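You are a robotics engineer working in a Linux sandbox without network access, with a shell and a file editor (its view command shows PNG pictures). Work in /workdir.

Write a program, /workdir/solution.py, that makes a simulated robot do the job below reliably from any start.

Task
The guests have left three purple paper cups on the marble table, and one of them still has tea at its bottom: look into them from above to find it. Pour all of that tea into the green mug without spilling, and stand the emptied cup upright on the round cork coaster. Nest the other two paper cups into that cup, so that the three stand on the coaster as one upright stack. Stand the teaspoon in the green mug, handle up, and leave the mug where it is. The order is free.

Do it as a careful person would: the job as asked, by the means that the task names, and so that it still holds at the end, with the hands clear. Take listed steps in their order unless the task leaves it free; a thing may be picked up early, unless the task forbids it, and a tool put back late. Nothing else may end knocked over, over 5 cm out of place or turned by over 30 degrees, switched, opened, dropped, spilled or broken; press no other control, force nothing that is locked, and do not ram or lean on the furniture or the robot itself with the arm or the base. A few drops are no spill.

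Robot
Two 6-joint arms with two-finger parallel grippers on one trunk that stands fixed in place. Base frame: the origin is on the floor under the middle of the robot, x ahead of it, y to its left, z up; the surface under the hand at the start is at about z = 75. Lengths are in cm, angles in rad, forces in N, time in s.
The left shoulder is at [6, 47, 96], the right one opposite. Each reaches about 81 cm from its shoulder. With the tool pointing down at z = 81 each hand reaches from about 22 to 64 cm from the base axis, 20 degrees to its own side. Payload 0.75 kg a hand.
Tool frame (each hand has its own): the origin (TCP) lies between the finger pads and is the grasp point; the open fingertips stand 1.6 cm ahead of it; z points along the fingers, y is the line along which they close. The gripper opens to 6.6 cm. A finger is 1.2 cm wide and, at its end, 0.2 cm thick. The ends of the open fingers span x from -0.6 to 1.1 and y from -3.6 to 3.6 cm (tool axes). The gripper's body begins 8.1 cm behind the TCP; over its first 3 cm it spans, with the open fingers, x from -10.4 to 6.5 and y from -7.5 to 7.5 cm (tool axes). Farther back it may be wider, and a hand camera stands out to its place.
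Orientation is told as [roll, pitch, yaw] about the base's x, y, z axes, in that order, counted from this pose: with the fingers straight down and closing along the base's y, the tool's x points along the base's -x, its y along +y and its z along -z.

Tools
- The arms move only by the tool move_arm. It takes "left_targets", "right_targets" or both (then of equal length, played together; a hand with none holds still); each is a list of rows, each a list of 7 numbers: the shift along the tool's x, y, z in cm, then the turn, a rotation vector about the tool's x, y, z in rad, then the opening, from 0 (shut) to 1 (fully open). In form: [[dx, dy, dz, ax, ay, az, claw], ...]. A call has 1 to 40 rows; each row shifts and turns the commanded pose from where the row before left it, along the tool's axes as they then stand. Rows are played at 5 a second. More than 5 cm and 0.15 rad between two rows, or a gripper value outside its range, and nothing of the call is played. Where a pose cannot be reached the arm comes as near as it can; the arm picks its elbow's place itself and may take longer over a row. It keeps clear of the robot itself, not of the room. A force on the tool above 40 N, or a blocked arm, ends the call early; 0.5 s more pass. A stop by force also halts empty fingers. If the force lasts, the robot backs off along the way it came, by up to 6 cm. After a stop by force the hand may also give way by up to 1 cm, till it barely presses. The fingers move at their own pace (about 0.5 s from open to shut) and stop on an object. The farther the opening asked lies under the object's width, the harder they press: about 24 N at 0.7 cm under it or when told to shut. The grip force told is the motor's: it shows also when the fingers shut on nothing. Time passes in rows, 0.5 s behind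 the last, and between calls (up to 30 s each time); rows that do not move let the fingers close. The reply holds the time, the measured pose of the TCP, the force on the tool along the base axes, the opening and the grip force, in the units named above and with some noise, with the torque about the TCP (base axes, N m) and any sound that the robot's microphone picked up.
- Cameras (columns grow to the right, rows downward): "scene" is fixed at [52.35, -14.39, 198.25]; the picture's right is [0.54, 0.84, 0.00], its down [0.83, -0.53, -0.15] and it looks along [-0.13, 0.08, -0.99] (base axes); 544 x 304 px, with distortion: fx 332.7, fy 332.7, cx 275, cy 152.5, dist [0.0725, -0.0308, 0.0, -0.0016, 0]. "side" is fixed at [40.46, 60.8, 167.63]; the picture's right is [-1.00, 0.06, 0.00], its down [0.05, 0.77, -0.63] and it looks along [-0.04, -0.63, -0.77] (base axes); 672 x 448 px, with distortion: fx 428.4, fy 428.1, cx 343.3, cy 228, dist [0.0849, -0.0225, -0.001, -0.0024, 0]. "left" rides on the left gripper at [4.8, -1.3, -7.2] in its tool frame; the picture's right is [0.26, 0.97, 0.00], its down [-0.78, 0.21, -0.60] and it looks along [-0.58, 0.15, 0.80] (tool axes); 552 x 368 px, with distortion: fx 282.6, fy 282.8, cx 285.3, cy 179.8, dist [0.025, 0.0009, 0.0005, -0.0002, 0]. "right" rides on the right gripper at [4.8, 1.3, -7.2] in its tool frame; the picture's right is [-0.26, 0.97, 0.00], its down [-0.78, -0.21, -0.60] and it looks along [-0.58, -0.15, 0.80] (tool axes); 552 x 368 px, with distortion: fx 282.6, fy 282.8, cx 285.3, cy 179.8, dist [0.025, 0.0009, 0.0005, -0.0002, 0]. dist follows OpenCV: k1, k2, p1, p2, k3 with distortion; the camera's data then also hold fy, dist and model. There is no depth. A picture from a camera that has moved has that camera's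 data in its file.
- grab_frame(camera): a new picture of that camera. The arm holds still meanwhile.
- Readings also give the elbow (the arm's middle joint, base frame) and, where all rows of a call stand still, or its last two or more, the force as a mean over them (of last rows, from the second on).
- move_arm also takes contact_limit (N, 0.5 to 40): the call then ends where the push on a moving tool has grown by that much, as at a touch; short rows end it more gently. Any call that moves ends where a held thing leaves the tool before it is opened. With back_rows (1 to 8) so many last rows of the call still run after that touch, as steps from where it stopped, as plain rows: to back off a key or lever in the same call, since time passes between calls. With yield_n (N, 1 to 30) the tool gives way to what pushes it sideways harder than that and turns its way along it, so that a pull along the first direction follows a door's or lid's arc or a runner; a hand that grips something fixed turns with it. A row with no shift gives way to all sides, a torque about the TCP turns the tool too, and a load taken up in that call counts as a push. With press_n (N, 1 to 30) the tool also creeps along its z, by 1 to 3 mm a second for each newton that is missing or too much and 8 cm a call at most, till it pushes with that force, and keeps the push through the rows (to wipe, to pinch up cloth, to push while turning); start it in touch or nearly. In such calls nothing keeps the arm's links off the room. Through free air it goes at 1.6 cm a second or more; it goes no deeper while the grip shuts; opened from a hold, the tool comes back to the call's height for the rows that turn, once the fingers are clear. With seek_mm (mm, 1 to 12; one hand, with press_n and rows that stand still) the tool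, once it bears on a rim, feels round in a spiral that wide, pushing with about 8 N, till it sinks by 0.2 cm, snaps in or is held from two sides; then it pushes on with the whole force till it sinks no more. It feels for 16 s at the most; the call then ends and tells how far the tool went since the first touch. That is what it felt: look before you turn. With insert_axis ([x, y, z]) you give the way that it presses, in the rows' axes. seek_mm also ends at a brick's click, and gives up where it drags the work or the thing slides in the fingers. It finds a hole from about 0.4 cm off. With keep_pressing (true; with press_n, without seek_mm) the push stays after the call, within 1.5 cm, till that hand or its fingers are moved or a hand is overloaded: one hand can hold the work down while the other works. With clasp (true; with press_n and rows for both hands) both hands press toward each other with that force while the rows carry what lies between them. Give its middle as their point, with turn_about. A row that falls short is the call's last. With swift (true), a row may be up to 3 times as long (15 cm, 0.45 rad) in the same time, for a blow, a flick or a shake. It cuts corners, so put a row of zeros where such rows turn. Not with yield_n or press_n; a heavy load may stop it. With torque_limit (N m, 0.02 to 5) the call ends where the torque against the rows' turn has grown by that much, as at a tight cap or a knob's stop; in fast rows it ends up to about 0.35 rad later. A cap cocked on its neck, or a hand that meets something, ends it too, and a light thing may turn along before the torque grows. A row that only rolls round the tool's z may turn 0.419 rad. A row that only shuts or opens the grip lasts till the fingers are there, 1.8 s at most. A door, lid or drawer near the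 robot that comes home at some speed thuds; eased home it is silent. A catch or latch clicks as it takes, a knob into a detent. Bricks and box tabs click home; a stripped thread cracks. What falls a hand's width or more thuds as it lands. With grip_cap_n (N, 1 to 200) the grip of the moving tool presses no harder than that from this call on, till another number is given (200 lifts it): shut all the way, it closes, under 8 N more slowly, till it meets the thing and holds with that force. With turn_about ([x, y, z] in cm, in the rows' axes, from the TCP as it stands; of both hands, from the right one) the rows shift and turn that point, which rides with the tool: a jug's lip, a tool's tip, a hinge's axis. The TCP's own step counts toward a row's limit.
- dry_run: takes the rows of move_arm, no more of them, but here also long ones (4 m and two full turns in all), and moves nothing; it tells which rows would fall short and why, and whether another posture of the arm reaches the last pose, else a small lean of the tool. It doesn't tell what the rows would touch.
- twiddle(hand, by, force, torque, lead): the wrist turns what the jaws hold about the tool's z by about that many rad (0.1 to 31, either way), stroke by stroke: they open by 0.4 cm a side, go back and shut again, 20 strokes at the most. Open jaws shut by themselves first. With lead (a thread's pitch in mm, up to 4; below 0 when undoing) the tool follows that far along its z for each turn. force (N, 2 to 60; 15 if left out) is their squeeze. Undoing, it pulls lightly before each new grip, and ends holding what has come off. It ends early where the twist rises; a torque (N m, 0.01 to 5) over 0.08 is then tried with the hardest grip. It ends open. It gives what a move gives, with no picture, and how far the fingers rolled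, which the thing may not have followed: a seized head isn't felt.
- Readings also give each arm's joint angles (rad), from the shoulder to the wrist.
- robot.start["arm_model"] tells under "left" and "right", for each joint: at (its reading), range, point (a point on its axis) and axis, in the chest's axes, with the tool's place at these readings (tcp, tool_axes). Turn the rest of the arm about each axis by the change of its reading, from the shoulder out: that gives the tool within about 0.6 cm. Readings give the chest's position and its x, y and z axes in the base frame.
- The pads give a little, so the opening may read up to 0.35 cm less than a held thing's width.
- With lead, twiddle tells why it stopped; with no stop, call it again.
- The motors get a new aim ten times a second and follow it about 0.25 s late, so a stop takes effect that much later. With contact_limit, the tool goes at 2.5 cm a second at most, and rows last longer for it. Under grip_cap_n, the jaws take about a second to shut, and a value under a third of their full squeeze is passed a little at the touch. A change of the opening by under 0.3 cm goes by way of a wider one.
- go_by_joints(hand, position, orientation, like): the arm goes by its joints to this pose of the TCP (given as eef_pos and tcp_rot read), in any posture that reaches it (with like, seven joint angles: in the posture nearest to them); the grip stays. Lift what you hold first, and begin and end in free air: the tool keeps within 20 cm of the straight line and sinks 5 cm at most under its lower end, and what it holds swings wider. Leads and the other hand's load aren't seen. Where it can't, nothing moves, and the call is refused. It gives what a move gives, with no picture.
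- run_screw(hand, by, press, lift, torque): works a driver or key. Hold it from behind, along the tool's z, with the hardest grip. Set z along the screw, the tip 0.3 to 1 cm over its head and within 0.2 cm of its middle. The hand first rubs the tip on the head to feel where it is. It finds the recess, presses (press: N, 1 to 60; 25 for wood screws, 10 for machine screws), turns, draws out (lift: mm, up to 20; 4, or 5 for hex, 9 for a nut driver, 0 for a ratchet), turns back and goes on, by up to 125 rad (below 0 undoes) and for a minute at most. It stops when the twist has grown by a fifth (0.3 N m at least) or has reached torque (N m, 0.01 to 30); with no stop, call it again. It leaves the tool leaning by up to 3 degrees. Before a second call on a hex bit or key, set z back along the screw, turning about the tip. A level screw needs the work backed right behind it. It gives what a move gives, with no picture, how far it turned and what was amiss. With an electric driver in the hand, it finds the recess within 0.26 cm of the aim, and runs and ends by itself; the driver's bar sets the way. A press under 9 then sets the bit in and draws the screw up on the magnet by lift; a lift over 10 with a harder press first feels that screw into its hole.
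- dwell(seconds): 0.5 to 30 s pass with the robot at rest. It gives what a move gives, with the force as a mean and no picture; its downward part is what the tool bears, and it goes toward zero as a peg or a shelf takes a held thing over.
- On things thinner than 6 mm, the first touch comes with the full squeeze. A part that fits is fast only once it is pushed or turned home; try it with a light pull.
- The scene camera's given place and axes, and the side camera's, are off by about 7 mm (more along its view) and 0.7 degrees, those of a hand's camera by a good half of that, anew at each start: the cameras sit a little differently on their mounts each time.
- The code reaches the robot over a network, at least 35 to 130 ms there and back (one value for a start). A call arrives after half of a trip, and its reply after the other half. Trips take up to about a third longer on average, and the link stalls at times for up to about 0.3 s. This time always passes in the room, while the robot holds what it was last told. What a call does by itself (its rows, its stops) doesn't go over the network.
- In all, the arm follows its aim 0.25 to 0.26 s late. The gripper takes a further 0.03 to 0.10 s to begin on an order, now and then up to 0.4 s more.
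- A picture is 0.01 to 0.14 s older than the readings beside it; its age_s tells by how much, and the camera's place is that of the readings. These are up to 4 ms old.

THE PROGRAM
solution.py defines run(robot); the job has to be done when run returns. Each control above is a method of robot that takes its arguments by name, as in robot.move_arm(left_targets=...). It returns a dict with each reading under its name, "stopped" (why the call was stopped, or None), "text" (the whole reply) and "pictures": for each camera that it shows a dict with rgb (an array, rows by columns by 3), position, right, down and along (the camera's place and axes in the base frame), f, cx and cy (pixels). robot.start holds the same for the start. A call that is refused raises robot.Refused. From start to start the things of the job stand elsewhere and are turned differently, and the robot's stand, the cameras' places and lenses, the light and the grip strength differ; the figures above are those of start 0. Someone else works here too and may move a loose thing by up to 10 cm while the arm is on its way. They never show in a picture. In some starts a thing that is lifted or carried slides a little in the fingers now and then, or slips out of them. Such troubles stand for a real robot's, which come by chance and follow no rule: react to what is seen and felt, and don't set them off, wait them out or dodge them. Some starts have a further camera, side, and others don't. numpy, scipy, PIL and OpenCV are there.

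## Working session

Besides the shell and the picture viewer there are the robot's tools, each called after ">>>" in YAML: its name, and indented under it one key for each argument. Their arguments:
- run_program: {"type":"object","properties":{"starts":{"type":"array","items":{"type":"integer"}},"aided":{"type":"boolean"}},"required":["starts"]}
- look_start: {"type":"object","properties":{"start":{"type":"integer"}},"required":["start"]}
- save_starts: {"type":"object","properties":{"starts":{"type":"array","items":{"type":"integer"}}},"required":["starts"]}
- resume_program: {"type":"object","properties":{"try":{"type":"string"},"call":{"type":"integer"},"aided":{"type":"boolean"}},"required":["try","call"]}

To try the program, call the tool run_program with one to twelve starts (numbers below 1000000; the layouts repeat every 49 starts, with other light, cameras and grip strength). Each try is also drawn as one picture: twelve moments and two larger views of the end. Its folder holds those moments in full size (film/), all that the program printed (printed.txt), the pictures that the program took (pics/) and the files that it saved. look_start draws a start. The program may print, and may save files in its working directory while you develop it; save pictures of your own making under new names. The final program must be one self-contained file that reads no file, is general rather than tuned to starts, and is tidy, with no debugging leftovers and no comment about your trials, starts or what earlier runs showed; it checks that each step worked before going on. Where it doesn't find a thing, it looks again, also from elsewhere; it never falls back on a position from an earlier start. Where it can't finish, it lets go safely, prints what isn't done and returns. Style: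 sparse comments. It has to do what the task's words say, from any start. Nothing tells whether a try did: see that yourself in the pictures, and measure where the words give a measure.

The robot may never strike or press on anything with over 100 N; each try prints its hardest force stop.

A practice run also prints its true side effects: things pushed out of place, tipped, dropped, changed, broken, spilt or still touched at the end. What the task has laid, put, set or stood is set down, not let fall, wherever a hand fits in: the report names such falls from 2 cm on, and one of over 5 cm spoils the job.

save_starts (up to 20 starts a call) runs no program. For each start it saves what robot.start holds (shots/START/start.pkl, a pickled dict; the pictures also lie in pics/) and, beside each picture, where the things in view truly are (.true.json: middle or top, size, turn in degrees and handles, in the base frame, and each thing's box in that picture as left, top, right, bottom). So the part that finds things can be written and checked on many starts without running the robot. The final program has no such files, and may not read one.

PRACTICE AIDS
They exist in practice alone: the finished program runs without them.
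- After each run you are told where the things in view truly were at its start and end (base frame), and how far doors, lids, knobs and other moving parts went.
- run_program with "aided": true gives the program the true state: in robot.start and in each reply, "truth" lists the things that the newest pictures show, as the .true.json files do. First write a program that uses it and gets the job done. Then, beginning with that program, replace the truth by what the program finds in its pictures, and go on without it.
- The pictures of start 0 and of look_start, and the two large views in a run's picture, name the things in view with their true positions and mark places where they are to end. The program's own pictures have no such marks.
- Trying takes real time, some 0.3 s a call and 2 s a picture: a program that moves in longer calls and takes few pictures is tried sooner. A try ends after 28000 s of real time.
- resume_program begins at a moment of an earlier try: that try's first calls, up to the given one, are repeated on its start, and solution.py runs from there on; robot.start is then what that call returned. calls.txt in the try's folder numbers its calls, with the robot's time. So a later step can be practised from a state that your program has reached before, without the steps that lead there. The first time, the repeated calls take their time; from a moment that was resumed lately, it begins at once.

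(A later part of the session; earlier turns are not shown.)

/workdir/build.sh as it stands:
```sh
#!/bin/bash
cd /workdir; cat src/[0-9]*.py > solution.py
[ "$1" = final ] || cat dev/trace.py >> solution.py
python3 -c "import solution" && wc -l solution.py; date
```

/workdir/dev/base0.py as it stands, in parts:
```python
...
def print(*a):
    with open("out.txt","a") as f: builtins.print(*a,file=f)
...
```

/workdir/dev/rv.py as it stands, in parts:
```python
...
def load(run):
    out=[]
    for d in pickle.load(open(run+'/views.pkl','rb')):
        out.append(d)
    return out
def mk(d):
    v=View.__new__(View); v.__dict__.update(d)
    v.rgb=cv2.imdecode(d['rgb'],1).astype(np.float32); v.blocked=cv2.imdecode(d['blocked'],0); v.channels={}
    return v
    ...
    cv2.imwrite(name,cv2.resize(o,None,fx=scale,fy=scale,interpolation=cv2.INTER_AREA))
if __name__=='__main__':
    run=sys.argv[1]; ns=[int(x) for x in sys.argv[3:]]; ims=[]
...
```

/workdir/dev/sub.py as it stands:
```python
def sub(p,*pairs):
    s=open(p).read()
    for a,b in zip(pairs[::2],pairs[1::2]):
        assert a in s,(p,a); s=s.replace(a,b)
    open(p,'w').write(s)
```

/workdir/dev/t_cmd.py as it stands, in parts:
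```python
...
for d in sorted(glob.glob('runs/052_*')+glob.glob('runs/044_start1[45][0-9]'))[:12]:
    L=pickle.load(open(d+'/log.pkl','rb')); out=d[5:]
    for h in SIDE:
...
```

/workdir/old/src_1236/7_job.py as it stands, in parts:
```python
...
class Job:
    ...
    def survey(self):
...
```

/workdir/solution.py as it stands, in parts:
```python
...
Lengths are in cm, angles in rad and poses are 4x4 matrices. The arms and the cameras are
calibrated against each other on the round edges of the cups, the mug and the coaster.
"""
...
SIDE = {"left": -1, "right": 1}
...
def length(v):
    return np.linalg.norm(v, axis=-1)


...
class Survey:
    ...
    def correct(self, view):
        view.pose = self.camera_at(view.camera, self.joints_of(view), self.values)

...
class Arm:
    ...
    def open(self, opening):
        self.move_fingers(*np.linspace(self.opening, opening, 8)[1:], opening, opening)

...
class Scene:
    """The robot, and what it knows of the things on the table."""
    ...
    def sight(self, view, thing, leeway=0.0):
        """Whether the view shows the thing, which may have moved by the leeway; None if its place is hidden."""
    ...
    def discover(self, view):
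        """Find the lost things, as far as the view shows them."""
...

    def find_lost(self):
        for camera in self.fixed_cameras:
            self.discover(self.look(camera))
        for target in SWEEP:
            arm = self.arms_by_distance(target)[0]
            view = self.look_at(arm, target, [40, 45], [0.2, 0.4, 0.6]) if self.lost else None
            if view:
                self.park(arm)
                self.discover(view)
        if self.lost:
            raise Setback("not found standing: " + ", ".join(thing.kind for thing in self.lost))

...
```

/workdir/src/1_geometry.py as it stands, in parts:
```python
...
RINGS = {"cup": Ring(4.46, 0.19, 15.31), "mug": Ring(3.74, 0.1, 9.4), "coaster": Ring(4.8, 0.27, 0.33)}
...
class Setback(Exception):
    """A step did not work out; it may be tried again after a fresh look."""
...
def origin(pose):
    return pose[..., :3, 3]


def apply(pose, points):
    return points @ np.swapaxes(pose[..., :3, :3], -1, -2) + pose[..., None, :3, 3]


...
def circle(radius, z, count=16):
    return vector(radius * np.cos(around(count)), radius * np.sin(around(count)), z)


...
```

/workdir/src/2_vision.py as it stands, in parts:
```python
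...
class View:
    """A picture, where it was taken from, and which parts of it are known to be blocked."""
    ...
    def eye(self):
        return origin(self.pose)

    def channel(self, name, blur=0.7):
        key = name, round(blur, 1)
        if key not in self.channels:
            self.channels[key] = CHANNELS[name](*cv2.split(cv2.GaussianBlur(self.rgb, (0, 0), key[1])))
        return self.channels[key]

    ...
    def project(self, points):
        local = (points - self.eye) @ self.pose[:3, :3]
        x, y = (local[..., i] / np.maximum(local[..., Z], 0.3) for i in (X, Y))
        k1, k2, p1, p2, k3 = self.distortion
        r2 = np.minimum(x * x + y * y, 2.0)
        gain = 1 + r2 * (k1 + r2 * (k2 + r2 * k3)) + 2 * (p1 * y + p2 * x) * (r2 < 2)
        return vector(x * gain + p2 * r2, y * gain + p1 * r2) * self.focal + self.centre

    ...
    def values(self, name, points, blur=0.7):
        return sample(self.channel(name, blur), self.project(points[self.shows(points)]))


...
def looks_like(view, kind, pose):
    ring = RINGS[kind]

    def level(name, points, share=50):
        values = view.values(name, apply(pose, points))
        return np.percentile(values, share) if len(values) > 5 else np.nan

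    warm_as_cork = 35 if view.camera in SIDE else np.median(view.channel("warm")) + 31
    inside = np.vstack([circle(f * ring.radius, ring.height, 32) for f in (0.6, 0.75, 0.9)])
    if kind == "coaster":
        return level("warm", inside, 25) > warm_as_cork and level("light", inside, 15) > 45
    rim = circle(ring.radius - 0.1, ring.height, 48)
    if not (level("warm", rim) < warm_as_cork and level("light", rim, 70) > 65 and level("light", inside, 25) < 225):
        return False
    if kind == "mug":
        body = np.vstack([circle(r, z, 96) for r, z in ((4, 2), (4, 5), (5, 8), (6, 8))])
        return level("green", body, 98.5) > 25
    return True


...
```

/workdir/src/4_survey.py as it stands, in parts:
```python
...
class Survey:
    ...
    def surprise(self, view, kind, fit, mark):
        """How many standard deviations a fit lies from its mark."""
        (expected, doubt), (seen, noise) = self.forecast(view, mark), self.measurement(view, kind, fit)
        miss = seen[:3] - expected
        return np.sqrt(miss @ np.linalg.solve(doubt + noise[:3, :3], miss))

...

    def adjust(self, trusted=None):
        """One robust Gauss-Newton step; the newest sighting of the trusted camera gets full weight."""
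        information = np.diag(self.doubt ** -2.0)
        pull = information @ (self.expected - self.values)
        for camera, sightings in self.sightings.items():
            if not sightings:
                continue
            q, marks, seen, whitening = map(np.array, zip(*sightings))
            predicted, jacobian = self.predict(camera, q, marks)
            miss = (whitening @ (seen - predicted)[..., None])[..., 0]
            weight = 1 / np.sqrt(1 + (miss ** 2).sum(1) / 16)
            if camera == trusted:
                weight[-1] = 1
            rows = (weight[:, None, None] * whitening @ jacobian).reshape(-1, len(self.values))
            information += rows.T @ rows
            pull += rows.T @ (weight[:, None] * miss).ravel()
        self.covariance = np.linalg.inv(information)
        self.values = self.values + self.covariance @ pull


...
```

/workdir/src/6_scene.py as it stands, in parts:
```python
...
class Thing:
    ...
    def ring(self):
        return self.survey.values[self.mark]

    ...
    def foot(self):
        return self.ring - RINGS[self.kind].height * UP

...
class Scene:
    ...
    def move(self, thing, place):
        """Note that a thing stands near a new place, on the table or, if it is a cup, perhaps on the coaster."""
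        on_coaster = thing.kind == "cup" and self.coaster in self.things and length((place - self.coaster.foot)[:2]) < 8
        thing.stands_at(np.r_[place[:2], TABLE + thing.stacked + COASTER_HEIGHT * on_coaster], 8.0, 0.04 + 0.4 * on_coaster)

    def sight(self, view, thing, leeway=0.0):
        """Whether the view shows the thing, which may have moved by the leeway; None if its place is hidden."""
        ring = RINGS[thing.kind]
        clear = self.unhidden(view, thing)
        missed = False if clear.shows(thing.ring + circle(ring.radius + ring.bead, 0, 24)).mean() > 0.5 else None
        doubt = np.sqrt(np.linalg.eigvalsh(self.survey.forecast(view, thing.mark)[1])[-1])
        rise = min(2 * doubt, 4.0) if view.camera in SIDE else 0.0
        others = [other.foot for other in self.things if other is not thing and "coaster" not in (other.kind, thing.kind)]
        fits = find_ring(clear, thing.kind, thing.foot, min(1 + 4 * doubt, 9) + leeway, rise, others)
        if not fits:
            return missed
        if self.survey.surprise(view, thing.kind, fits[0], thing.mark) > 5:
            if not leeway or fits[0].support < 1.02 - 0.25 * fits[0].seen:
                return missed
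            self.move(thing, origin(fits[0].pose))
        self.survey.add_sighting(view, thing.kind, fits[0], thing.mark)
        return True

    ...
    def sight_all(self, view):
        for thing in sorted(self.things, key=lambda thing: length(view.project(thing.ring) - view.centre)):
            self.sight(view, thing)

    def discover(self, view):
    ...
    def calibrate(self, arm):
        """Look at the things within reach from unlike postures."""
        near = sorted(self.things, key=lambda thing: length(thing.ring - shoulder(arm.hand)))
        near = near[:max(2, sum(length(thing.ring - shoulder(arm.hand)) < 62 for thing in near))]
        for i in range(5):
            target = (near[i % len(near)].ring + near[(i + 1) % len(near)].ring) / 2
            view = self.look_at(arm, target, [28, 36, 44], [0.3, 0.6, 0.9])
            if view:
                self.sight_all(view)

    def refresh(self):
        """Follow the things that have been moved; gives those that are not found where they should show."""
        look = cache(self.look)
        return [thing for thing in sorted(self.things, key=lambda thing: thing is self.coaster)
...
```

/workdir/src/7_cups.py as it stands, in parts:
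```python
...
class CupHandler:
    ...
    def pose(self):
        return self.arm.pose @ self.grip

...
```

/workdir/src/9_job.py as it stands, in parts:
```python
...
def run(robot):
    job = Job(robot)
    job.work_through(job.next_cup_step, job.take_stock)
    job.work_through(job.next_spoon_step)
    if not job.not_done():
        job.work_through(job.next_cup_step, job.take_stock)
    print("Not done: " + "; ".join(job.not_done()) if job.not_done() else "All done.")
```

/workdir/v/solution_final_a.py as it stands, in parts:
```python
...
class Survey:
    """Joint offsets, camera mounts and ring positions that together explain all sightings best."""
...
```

View /workdir/v/x.png

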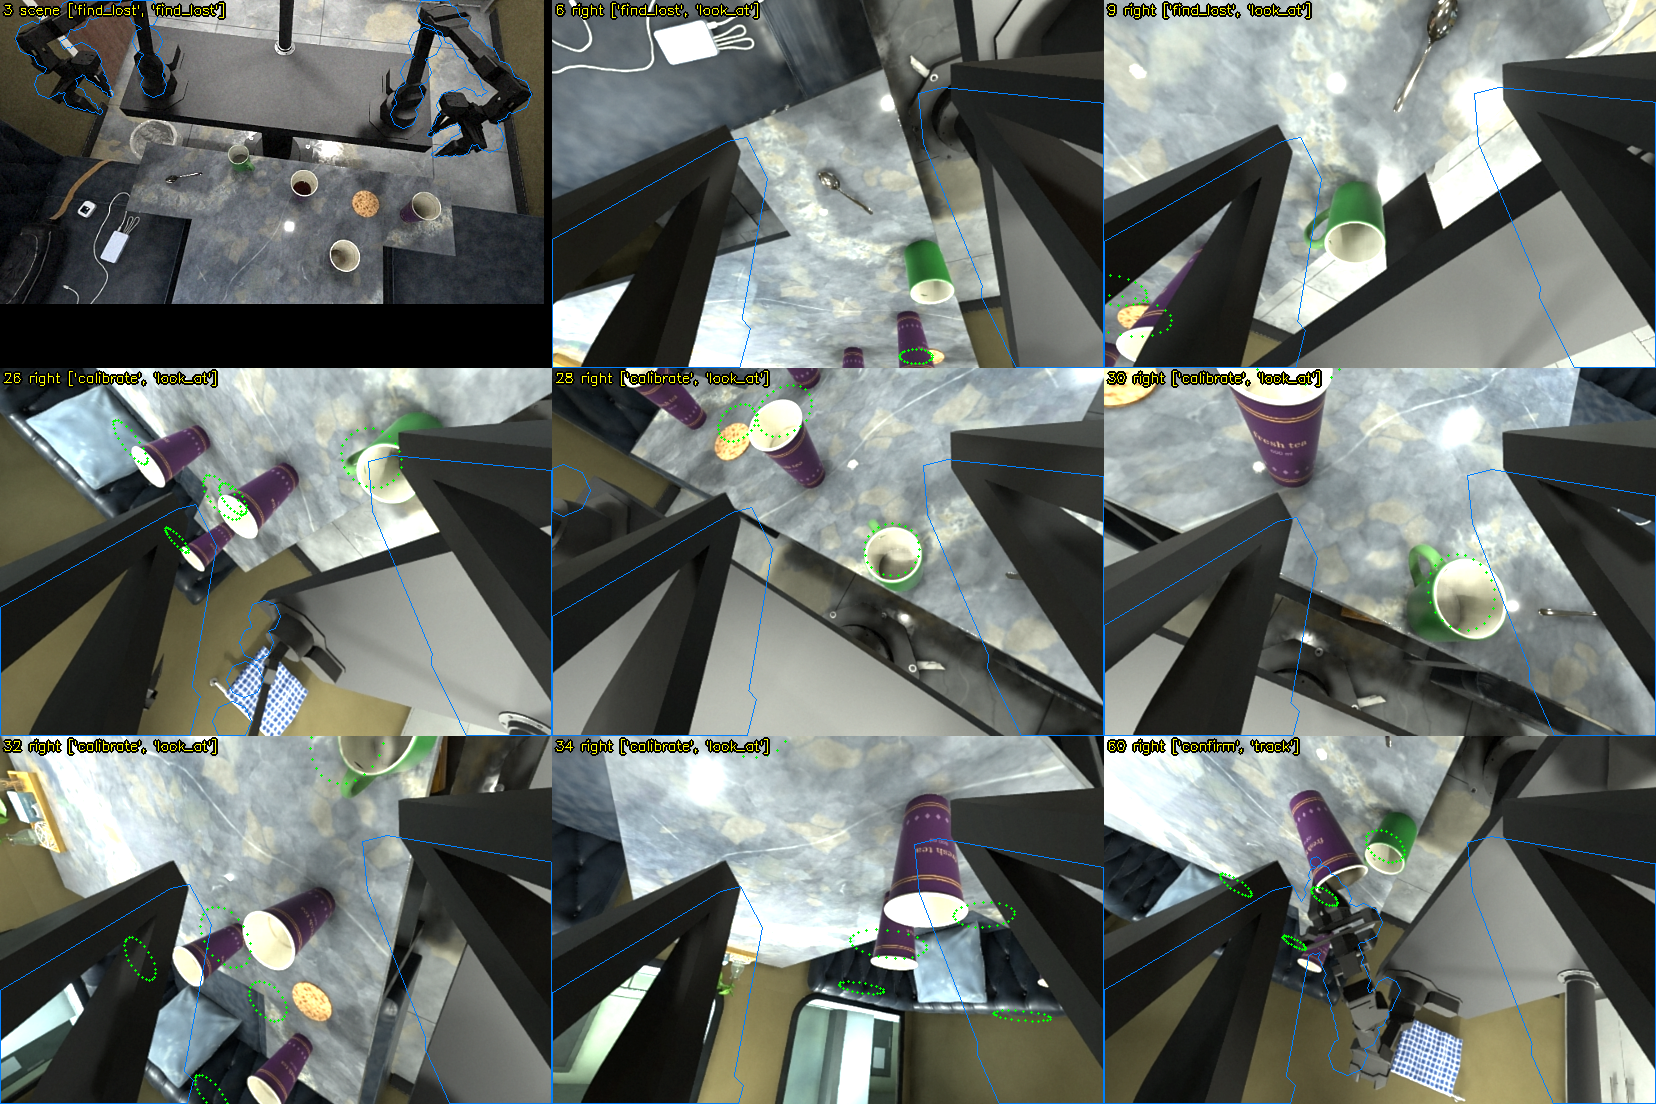

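```bash
cd /workdir && cat > dev/t_expo.py <<'EOF'
import glob,cv2,numpy as np,re,collections
D=collections.defaultdict(dict)
for f in glob.glob('runs/*/pics/000_*.png'):
    s=int(re.search(r'start(\d+)',f)[1]); cam=f.split('_')[-1][:-4]
    if s in D[cam]: continue
    im=cv2.imread(f)[...,::-1].astype(float)
    if cam in('left','right'): r=im[:80,150:400]
    else: r=im
    m=np.median(r.reshape(-1,3),0); D[cam][s]=(m[1],m[0]/m[1],m[2]/m[1],im.mean())
for cam,d in D.items():
    a=np.array(list(d.values())); print(cam,len(a)); print(np.percentile(a,[0,5,25,50,75,95,100],axis=0).T.round(2), d.get(3053))
EOF
python3 dev/t_expo.py
cat > dev/replay.py <<'EOF'
import sys,glob,types; sys.path.insert(0,'dev')
from rv import *
import solution as S
def alter(v,gain=1.0,cast=(1,1,1),blur=0):
    x=v.rgb*gain*np.array(cast,np.float32)
    if blur: x=cv2.GaussianBlur(x,(0,0),blur)
    v.rgb=np.clip(x,0,255).astype(np.float32); return v
def replay(run,talk=False,**kw):
    start=pickle.load(open(run+'/log.pkl','rb'))[0][2]
    sc=Scene(types.SimpleNamespace(start=start)); res={h:[] for h in SIDE}
    for d in load(run):
        if d['why'][-2] not in('find_lost','calibrate'): break
        v=mk(d)
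        if v.camera in SIDE: alter(v,**kw)
        sc.survey.correct(v)
        if d['why'][-2]=='find_lost': sc.discover(v); continue
        for t in sorted(sc.things, key=lambda thing: length(v.project(thing.ring) - v.centre)):
            r=sc.sight(v,t); res[v.camera].append(r)
            if talk: print(d['n'],v.camera,t.kind,r,getattr(sc.survey,'last',''))
    return sc,{h:(r.count(True),r.count(False)) for h,r in res.items()}
if __name__=='__main__':
    sc,r=replay(sys.argv[1],True); print(r,[np.degrees(sc.survey.values[sc.survey.joint_error[h]]).round(1) for h in SIDE])
EOF
python3 - <<'EOF'
import sys; sys.path.insert(0,'dev')
from sub import sub
sub('src/2_vision.py','''    if not (level("warm", rim) < warm_as_cork and level("light", rim, 70) > 65 and level("light", inside, 25) < 225):
''','''    lamp_reflection = view.camera not in SIDE and level("light", inside, 25) > 225
    if lamp_reflection or not (level("warm", rim) < warm_as_cork and level("light", rim, 70) > 65):
''')
EOF
./build.sh final; python3 dev/replay.py runs/058_start3053 | grep -v " left "
```

```text
scene 123
[[49.   58.1  64.   67.   71.   76.9  91.  ]
 [ 0.85  0.92  0.94  0.96  0.99  1.02  1.09]
 [ 0.94  0.97  0.99  1.    1.02  1.05  1.08]
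 [49.71 56.84 61.06 64.1  66.68 72.46 85.22]] (np.float64(69.0), np.float64(1.0289855072463767), np.float64(0.9855072463768116), np.float64(69.20811161635707))
left 123
[[ 43.    61.3   73.    79.    86.    93.9  111.  ]
 [  0.87   0.91   0.94   0.96   0.98   1.01   1.12]
 [  0.88   0.92   0.98   1.     1.03   1.06   1.1 ]
 [ 47.31  51.96  57.72  61.05  65.81  70.86  74.73]] (np.float64(88.0), np.float64(1.0), np.float64(0.8863636363636364), np.float64(62.38651445337114))
right 123
[[ 24.    34.1   67.5   77.    83.    94.   108.  ]
 [  0.86   0.9    0.94   0.96   0.98   1.03   1.06]
 [  0.83   0.92   0.99   1.02   1.04   1.07   1.11]
 [ 41.58  47.24  53.1   60.08  64.55  71.05  74.8 ]] (np.float64(93.0), np.float64(0.946236559139785), np.float64(0.978494623655914), np.float64(69.10227958937197))
side 122
[[53.   56.05 61.   64.   68.75 74.9  94.  ]
 [ 0.89  0.93  0.96  0.98  1.    1.05  1.11]
 [ 0.89  0.93  0.97  1.    1.02  1.04  1.11]
 [50.98 55.86 60.2  63.41 66.07 69.77 88.01]] (np.float64(65.0), np.float64(0.9692307692307692), np.float64(1.0), np.float64(61.6809641174178))
1767 solution.py
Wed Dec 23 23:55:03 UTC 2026
26 right coaster None 
26 right cup True 
26 right cup None 
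26 right mug None 
26 right cup False 
28 right mug True 
28 right cup False 
28 right coaster False 
28 right cup None 
28 right cup None 
30 right mug True 
30 right cup None 
30 right coaster None 
30 right cup None 
30 right cup None 
32 right cup False 
32 right coaster False 
32 right cup None 
32 right mug None 
32 right cup None 
34 right cup False 
34 right cup False 
34 right coaster None 
34 right cup None 
34 right mug None 
{'left': (15, 0), 'right': (3, 7)} [array([-0. , -0. , -0.4,  1.7, -0.6,  3.8, -0.1,  0. ,  0. ,  0.2]), array([-1.2,  2. ,  1. ,  3.9, -1.2, -5.2, -0.4, -0. ,  0.2,  0.2])]
```

```bash
cd /workdir && cat > dev/t_r2.py <<'EOF'
import sys; sys.path.insert(0,'dev')
from replay import *
_fr=S.find_ring; _rf=S.refine; _su=Survey.surprise
def fr(view,kind,foot,reach,rise=0,*a):
    if view.camera=='right': print('  find',view.n,kind,foot.round(1),'reach %.1f rise %.1f'%(reach,rise),'eye',view.eye.round(0))
    return _fr(view,kind,foot,reach,rise,*a)
def rf(view,kind,pose,*a):
    f=_rf(view,kind,pose,*a)
    if view.camera=='right' and f.support>0.6: print('      fit',origin(pose).round(1),'->',origin(f.pose).round(1),'seen %.2f sup %.2f up %.3f'%(f.seen,f.support,f.pose[2,2]),looks_like(view,kind,f.pose))
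    return f
def su(s,view,*a):
    r=_su(s,view,*a)
    if view.camera=='right': print('      surprise %.1f'%r)
    return r
S.find_ring=fr; S.refine=rf; Survey.surprise=su
replay(sys.argv[1])
EOF
python3 dev/t_r2.py runs/058_start3053
```

```text
  find 6 coaster [40.8 37.9 75. ] reach 9.0 rise 4.0 eye [ 27. -63. 116.]
      fit [36.8 32.9 77.4] -> [36.8 32.7 77.2] seen 0.61 sup 0.73 up 1.000 False
      fit [36.8 30.2 78.6] -> [36.7 29.9 78.3] seen 0.60 sup 0.74 up 1.000 False
      fit [36.8 36.1 76.2] -> [37.  35.7 75.9] seen 0.64 sup 0.72 up 0.999 False
      fit [37.2 43.3 72.6] -> [37.4 43.1 72.9] seen 0.67 sup 0.72 up 0.999 False
  find 6 cup [40.5 13.4 75. ] reach 9.0 rise 4.0 eye [ 27. -63. 116.]
      fit [45.5 11.2 71.4] -> [46.9 13.3 70. ] seen 0.62 sup 0.80 up 0.995 True
      surprise 2.5
  find 6 cup [62.3 28.5 75. ] reach 5.0 rise 2.0 eye [ 26. -62. 116.]
  find 6 cup [43.2 53.8 75. ] reach 4.9 rise 2.0 eye [ 26. -62. 116.]
  find 6 mug [50.  2. 75.] reach 80.0 rise 0.0 eye [ 26. -62. 116.]
      fit [78.7 25.1 75. ] -> [79.6 24.6 75.5] seen 0.14 sup 0.77 up 0.999 False
      fit [21.3 40.5 75. ] -> [21.2 38.7 75. ] seen 0.49 sup 0.72 up 0.994 False
      fit [75.2 25.8 75. ] -> [74.7 25.6 75.1] seen 0.29 sup 0.93 up 0.998 False
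      fit [76.6 25.1 75. ] -> [74.9 25.4 75.1] seen 0.28 sup 0.96 up 0.997 False
      fit [25.5 -1.5 75. ] -> [25.7 -9.5 78.5] seen 1.00 sup 1.00 up 0.997 True
  find 9 cup [41.  13.8 75. ] reach 6.2 rise 2.6 eye [ 48. -32. 111.]
  find 9 coaster [41.3 38.3 75. ] reach 7.2 rise 3.1 eye [ 48. -32. 111.]
  find 9 cup [43.2 53.8 75. ] reach 7.9 rise 3.5 eye [ 48. -32. 111.]
  find 9 cup [62.3 28.5 75. ] reach 8.1 rise 3.6 eye [ 48. -32. 111.]
  find 9 mug [50.  2. 75.] reach 80.0 rise 0.0 eye [ 48. -32. 111.]
  find 26 coaster [41.3 38.4 75. ] reach 7.8 rise 3.4 eye [ 36. -33. 114.]
  find 26 cup [41.  13.8 75. ] reach 6.1 rise 2.5 eye [ 36. -33. 114.]
      fit [36.5 11.6 76.2] -> [36.4 13.6 75.4] seen 1.00 sup 1.00 up 1.000 True
      surprise 4.3
  find 26 cup [43.2 53.8 75. ] reach 3.4 rise 1.2 eye [ 38. -34. 114.]
  find 26 mug [ 31.2 -11.2  75. ] reach 3.6 rise 1.3 eye [ 38. -34. 114.]
      fit [ 33.  -11.6  73.8] -> [ 33.  -12.   74.4] seen 0.55 sup 0.87 up 0.999 True
      surprise 6.0
  find 26 cup [62.3 28.4 75. ] reach 3.7 rise 1.4 eye [ 38. -34. 114.]
      fit [61.8 28.8 76.2] -> [61.7 28.  76.9] seen 1.00 sup 1.00 up 0.999 True
      surprise 6.1
  find 28 mug [ 31.2 -11.2  75. ] reach 5.3 rise 2.1 eye [ 24. -20. 123.]
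      fit [ 31.2 -13.   76.2] -> [ 32.3 -13.4  75.5] seen 1.00 sup 1.00 up 0.996 True
      surprise 2.2
  find 28 cup [40.7 13.6 75. ] reach 2.9 rise 0.9 eye [ 24. -19. 123.]
      fit [38.  13.1 75. ] -> [38.7 13.5 73.5] seen 1.00 sup 1.00 up 0.998 True
      surprise 7.1
  find 28 coaster [41.2 38.1 75. ] reach 3.6 rise 1.3 eye [ 24. -19. 123.]
      fit [38.5 35.8 73.8] -> [37.1 37.6 72.5] seen 1.00 sup 0.89 up 0.998 True
      surprise 8.4
  find 28 cup [62.2 28.2 75. ] reach 3.7 rise 1.4 eye [ 24. -19. 123.]
  find 28 cup [43.3 53.7 75. ] reach 4.3 rise 1.6 eye [ 24. -19. 123.]
  find 30 mug [ 31.  -11.4  75. ] reach 2.6 rise 0.8 eye [ 21.   1. 108.]
      fit [ 30.5 -12.3  75. ] -> [ 30.  -13.6  75. ] seen 0.80 sup 1.00 up 0.991 True
      surprise 3.7
  find 30 cup [40.6 13.4 75. ] reach 2.8 rise 0.9 eye [ 21.   2. 108.]
  find 30 coaster [41.2 37.9 75. ] reach 3.8 rise 1.4 eye [ 21.   2. 108.]
  find 30 cup [62.2 28.  75. ] reach 3.9 rise 1.4 eye [ 21.   2. 108.]
  find 30 cup [43.3 53.5 75. ] reach 4.5 rise 1.7 eye [ 21.   2. 108.]
  find 32 cup [40.6 13.4 75. ] reach 3.4 rise 1.2 eye [ 19.  -9. 115.]
  find 32 coaster [41.2 37.9 75. ] reach 4.5 rise 1.8 eye [ 19.  -9. 115.]
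  find 32 cup [62.2 28.  75. ] reach 4.5 rise 1.7 eye [ 19.  -9. 115.]
  find 32 mug [ 30.7 -11.7  75. ] reach 3.0 rise 1.0 eye [ 19.  -9. 115.]
      fit [ 28.  -12.6  75. ] -> [ 28.2 -13.2  73.3] seen 0.44 sup 1.00 up 0.998 True
      surprise 6.1
  find 32 cup [43.3 53.5 75. ] reach 4.9 rise 2.0 eye [ 19.  -9. 115.]
  find 34 cup [40.6 13.4 75. ] reach 3.5 rise 1.3 eye [ 17. -11. 103.]
  find 34 cup [62.2 28.  75. ] reach 4.6 rise 1.8 eye [ 17. -11. 103.]
      fit [59.  25.7 76.2] -> [50.8 21.  77.9] seen 1.00 sup 0.66 up 0.994 True
      surprise 10.5
  find 34 coaster [41.2 37.9 75. ] reach 4.7 rise 1.9 eye [ 17. -11. 103.]
  find 34 cup [43.3 53.5 75. ] reach 5.1 rise 2.1 eye [ 17. -11. 103.]
  find 34 mug [ 30.7 -11.7  75. ] reach 3.1 rise 1.0 eye [ 17. -11. 103.]
```

```bash
cd /workdir && python3 - <<'EOF'
import sys; sys.path.insert(0,'dev')
from sub import sub
sub('src/6_scene.py',
'''        if self.survey.surprise(view, thing.kind, fits[0], thing.mark) > 5:
            if not leeway or fits[0].support < 1.02 - 0.25 * fits[0].seen:
                return missed
            self.move(thing, origin(fits[0].pose))
''','''        moved = self.survey.surprise(view, thing.kind, fits[0], thing.mark) > 5
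        faint = fits[0].support < 1.02 - 0.25 * fits[0].seen
        if (moved and not leeway) or (faint and (moved or doubt > 1.2)):
            return missed
        if moved:
            self.move(thing, origin(fits[0].pose))
''',
'''        for thing in sorted(self.things, key=lambda thing: length(view.project(thing.ring) - view.centre)):
            self.sight(view, thing)
''','''        things = sorted(self.things, key=lambda thing: length(view.project(thing.ring) - view.centre))
        return [self.sight(view, thing) for thing in things]
''',
'''from unlike postures."""''','''from unlike postures; most must show where they are expected."""''',
'''        for i in range(5):
            target = (near''','''        seen = []
        for i in range(5):
            target = (near''',
'''[0.3, 0.6, 0.9])
            if view:
                self.sight_all(view)
''','''[0.3, 0.6, 0.9])
            if view:
                seen += self.sight_all(view)
        if seen.count(True) < 6 + seen.count(False):
            self.survey.forget(arm.hand)
            raise Setback(f"the {arm.hand} hand's camera does not agree with the others")
''')
sub('src/4_survey.py','''    def adjust(self''','''    def forget(self, camera):
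        self.sightings[camera] = []
        self.adjust()

    def adjust(self''')
EOF
./build.sh final; cat > dev/t_r3.py <<'EOF'
import sys,os; sys.path.insert(0,'dev')
from replay import *
from multiprocessing import Pool
def one(run):
    o=[run[5:]]
    try:
        for kw in ({},dict(gain=1.35),dict(gain=0.7),dict(cast=(1.1,1,.9)),dict(cast=(.9,1,1.1))):
            sc,r=replay(run,**kw); o.append('%d/%d %d/%d'%(*r['left'],*r['right']))
            if not kw: e=[np.degrees(sc.survey.values[sc.survey.joint_error[h]])[:6].round(1).tolist() for h in SIDE]
    except Exception as x: return run+' '+repr(x)
    return ' | '.join(o)+' '+str(e).replace(',','')
if __name__=='__main__':
    runs=[r for a in sys.argv[1:] for r in sorted(glob.glob(a)) if os.path.exists(r+'/views.pkl')]
    for l in Pool(2).imap(one,runs): print(l)
EOF
OMP_NUM_THREADS=1 python3 dev/t_r3.py 'runs/05[3-8]*' 'runs/044*'
```

```text
1777 solution.py
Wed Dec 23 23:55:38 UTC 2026
053_start179 | 16/0 19/0 | 15/1 19/0 | 16/0 19/0 | 16/0 19/0 | 11/4 19/0 [[-0.1 -0.2 0.1 1.3 -2.0 4.2] [-1.0 -0.3 0.1 2.4 -0.8 0.9]]
053_start56 | 16/0 14/1 | 16/0 14/1 | 16/0 14/1 | 16/0 14/1 | 16/0 12/3 [[-0.7 0.2 -0.2 0.2 0.4 -2.1] [-0.2 -0.2 -0.0 1.2 -0.7 4.5]]
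053_start77 | 14/0 13/0 | 9/0 12/0 | 14/0 13/0 | 14/0 13/0 | 9/0 12/0 [[0.1 0.2 0.1 -1.4 -1.1 1.2] [0.3 -0.6 0.2 -0.2 -1.9 3.4]]
053_start79 | 13/0 15/0 | 13/0 15/0 | 13/1 15/0 | 14/0 15/0 | 11/1 14/0 [[-1.7 -0.3 0.3 4.3 0.9 -0.5] [0.3 0.1 -0.1 0.3 -1.2 -1.5]]
053_start85 | 14/0 15/0 | 14/0 15/0 | 14/0 15/0 | 14/0 15/0 | 14/0 15/0 [[0.9 0.1 -0.2 -2.2 0.6 2.0] [-0.2 0.3 0.1 0.2 1.1 0.8]]
053_start92 | 17/0 19/0 | 16/0 19/0 | 17/0 19/0 | 17/0 19/0 | 12/4 19/0 [[0.5 0.2 -0.2 -1.2 -0.2 2.3] [0.2 -0.1 0.1 -0.8 -0.1 3.1]]
054_start134 | 13/0 15/0 | 12/0 14/0 | 13/0 15/0 | 13/0 15/0 | 11/1 13/1 [[0.8 0.4 -0.2 -2.3 0.2 2.4] [-0.0 0.4 -0.1 0.2 1.0 0.8]]
054_start32 | 14/1 15/0 | 14/1 15/0 | 14/1 15/0 | 15/0 15/0 | 9/5 12/3 [[0.3 -0.1 0.1 1.2 -2.4 4.0] [-1.1 0.1 -0.1 2.8 -0.1 0.5]]
054_start56 | 16/0 14/1 | 16/0 14/1 | 16/0 14/1 | 16/0 14/1 | 16/0 11/4 [[-0.8 0.2 -0.2 0.2 0.4 -2.2] [-0.1 -0.2 -0.1 1.2 -0.7 4.4]]
054_start83 | 16/0 16/0 | 16/0 16/0 | 16/0 16/0 | 16/0 16/0 | 11/5 13/3 [[0.1 -0.1 0.2 -0.3 -1.6 3.0] [-0.7 0.2 -0.2 1.3 0.2 -5.0]]
054_start85 | 14/0 15/0 | 14/0 15/0 | 14/0 15/0 | 14/0 15/0 | 14/0 15/0 [[0.9 0.1 -0.2 -2.3 0.5 2.0] [-0.2 0.4 -0.0 0.2 1.2 0.8]]
054_start89 | 16/0 14/1 | 16/0 13/2 | 16/0 14/1 | 16/0 13/2 | 12/3 13/2 [[-0.7 0.1 0.3 -0.1 1.2 -5.7] [0.4 -0.1 0.4 0.9 -1.9 1.1]]
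056_start2021 | 15/0 19/0 | 15/0 19/0 | 15/0 19/0 | 15/0 19/0 | 15/0 19/0 [[1.4 0.4 0.2 -3.9 -1.0 5.1] [-0.2 0.2 0.1 0.6 -0.8 -0.5]]
058_start3053 | 15/0 15/0 | 15/0 15/0 | 15/0 15/0 | 12/2 15/0 | 15/0 15/0 [[-0.2 -0.0 -0.3 1.7 -0.5 3.8] [-0.5 0.0 0.2 -0.4 1.1 2.4]]
058_start3065 | 19/0 19/0 | 19/0 19/0 | 19/0 19/0 | 19/0 19/0 | 19/0 18/0 [[-0.6 0.1 -0.0 1.0 -1.3 0.5] [-0.9 -0.0 0.1 1.9 -0.7 1.6]]
044_start147 | 16/0 19/0 | 16/0 19/0 | 16/0 19/0 | 14/2 19/0 | 16/0 17/1 [[-1.6 -0.2 0.6 2.8 -0.3 0.9] [2.3 0.1 -0.2 -4.0 -3.7 -0.3]]
044_start148 | 15/0 19/0 | 15/0 19/0 | 15/0 19/0 | 14/1 19/0 | 13/2 19/0 [[1.3 0.1 0.1 -3.7 -1.8 -1.6] [-0.3 0.5 -0.6 0.9 0.0 -2.3]]
044_start149 | 16/0 15/0 | 16/0 16/0 | 16/0 15/0 | 16/0 15/0 | 16/0 15/0 [[0.5 0.4 -0.4 -0.4 -0.9 2.0] [0.5 0.2 -0.3 -0.4 -1.3 4.0]]
044_start150 | 15/0 17/0 | 15/0 17/0 | 15/0 17/0 | 15/0 17/0 | 15/0 16/1 [[-0.7 -0.1 0.2 1.0 1.8 -0.5] [-0.9 -0.3 0.3 3.5 0.1 -1.4]]
044_start151 | 14/0 20/0 | 13/1 20/0 | 14/0 20/0 | 14/0 20/0 | 10/4 15/3 [[-0.1 -0.0 0.2 -1.2 0.1 2.2] [-0.1 -0.3 0.1 1.2 -0.9 0.5]]
044_start152 | 18/0 18/0 | 18/0 18/0 | 18/0 18/0 | 18/0 18/0 | 15/1 13/5 [[1.2 0.2 0.0 -4.9 -1.3 0.4] [-0.0 -0.1 -0.3 1.8 -2.0 -3.2]]
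044_start154 | 15/0 19/1 | 15/0 19/1 | 15/0 19/1 | 15/0 19/1 | 12/3 19/1 [[-0.3 -0.0 -0.0 0.2 0.8 -2.0] [-0.3 -0.2 -0.2 1.1 -0.6 4.3]]
044_start155 | 13/0 20/1 | 12/1 21/0 | 13/0 20/1 | 13/0 20/1 | 8/5 19/2 [[-0.4 0.0 0.2 0.7 0.7 -0.1] [-0.9 0.1 0.0 2.9 0.4 -3.2]]
044_start156 | 16/0 17/0 | 16/0 18/0 | 16/0 17/0 | 16/0 17/0 | 14/1 17/0 [[1.0 0.1 -0.3 -2.4 -0.7 -0.3] [0.6 0.5 -0.4 -1.9 -0.6 -1.7]]
044_start164 | 17/0 17/0 | 17/0 17/0 | 17/0 17/0 | 16/0 17/0 | 12/3 13/2 [[0.3 0.1 -0.2 -2.7 2.3 -0.6] [0.3 -0.2 -0.1 1.3 -1.2 -2.0]]
044_start165 | 17/0 15/0 | 17/0 16/0 | 17/0 15/0 | 5/12 15/0 | 17/0 14/0 [[-0.1 -0.2 0.1 0.7 -1.6 -2.0] [-1.4 -0.7 0.4 3.7 -0.2 2.3]]
044_start166 | 16/0 17/0 | 16/0 17/0 | 16/0 17/0 | 16/0 17/0 | 16/0 14/3 [[-0.9 0.0 0.4 0.8 0.2 0.5] [-0.0 -0.3 -0.0 1.1 -0.5 1.1]]
```

```bash
cd /workdir && cat > dev/t_warm3.py <<'EOF'
import sys,os; sys.path.insert(0,'dev')
from replay import *
from multiprocessing import Pool
def one(run):
    start=pickle.load(open(run+'/log.pkl','rb'))[0][2]; W={}
    _ll=looks_like
    def ll(view,kind,pose):
        r=_ll(view,kind,pose); ring=RINGS[kind]
        if r:
            if kind=='coaster': w=np.percentile(view.values('warm',apply(pose,np.vstack([circle(f * ring.radius, ring.height, 32) for f in (0.6, 0.75, 0.9)]))),25)
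            else: w=np.median(view.values('warm',apply(pose,circle(ring.radius - 0.1, ring.height, 48))))
            W.setdefault((view.camera,kind=='coaster'),[]).append(w)
        return r
    S.looks_like=ll; replay(run); S.looks_like=_ll
    return [(np.median(View(h,start['pictures'][h]).channel('warm')),max(W[h,False]),np.median(W[h,False]),min(W.get((h,True),[np.nan])),np.median(W.get((h,True),[np.nan]))) for h in SIDE]
if __name__=='__main__':
    runs=[r for a in sys.argv[1:] for r in sorted(glob.glob(a)) if os.path.exists(r+'/views.pkl')]
    R=np.array([x for l in Pool(2).map(one,runs) for x in l]); R=R[np.argsort(R[:,0])]
    print(R[[0,1,2,3,-4,-3,-2,-1]].round(0)); 
    for n,A in (('raw',R[:,1:]),('relative',R[:,1:]-R[:,:1])): print(n,np.nanmean(A,0).round(1),np.nanstd(A,0).round(1),np.nanmin(A,0).round(),np.nanmax(A,0).round())
EOF
OMP_NUM_THREADS=1 python3 dev/t_warm3.py 'runs/05[3-8]*' 'runs/044*'
```

```text
[[-16.   5.   1.  44.  46.]
 [-14.   4.   2.  45.  47.]
 [-13.   4.   3.  48.  49.]
 [-12.   4.   2.  49.  49.]
 [  3.  17.  15.  59.  60.]
 [  3.  17.  15.  59.  61.]
 [  4.  18.  16.  58.  60.]
 [ 14.  31.  29.  69.  70.]]
raw [10.9  8.5 52.  53.2] [4.8 4.6 4.5 4.4] [ 2.  1. 44. 46.] [31. 29. 69. 70.]
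relative [16.1 13.6 57.1 58.3] [1.9 1.6 2.2 1.8] [12.  9. 50. 55.] [22. 18. 61. 63.]
```

```bash
cd /workdir && ls src dev && wc -l src/*.py && grep -n "warm_as_cork\|warm" src/*.py
```

```text
dev:
base0.py
cal0.pkl
cal10.pkl
cal6.pkl
calfit.py
calmodel.py
ends.py
exp1.py
exp2.py
exp3.py
exp4.py
exp5.py
exp_head.py
fake.py
gen.sh
ghost.py
kin0.py
last.py
lean_tea.py
lean_test.py
mk_sp.py
peek.py
peek2.py
pv.py
replay.py
rv.py
sp_views.py
spoon_only.py
sub.py
t32.py
t38.py
t_along.py
t_close.py
t_cmd.py
t_disc.py
t_drops.py
t_drops2.py
t_expo.py
t_feel.py
t_fric.py
t_grip.py
t_h6.py
t_h7.py
t_hand.py
t_held.py
t_held2.py
t_held3.py
t_held4.py
t_held5.py
t_inmug.py
t_inmug2.py
t_kick.py
t_lean.py
t_m.py
t_map.py
t_purple.py
t_r2.py
t_r3.py
t_scene.py
t_settle.py
t_slide.py
t_sp2.py
t_sp3.py
t_sp4.py
t_sp5.py
t_spoon.py
t_stack.py
t_stripe.py
t_tea.py
t_warm.py
t_warm2.py
t_warm3.py
trace.py
vis0.py

src:
1_geometry.py
2_vision.py
3_spoon.py
4_survey.py
5_motion.py
6_scene.py
7_cups.py
8_spoon.py
9_job.py
  187 src/1_geometry.py
  263 src/2_vision.py
  120 src/3_spoon.py
  127 src/4_survey.py
  260 src/5_motion.py
  269 src/6_scene.py
  208 src/7_cups.py
  171 src/8_spoon.py
  172 src/9_job.py
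 1777 total
src/2_vision.py:9:    "warm": lambda r, g, b: 200 * (r - b) / (r + b + 30),
src/2_vision.py:99:    return Line(apply(poses, points + ring.bead * out), normals, "warm" if kind == "coaster" else "light",
src/2_vision.py:113:    return Line(points, normals, "warm", stripe * [-3, -1, 1, 3], np.array([-0.5, 0.5, 0.5, -0.5]), 0.0)
src/2_vision.py:174:    warm_as_cork = 35 if view.camera in SIDE else np.median(view.channel("warm")) + 31
src/2_vision.py:177:        return level("warm", inside, 25) > warm_as_cork and level("light", inside, 15) > 45
src/2_vision.py:180:    if lamp_reflection or not (level("warm", rim) < warm_as_cork and level("light", rim, 70) > 65):
```

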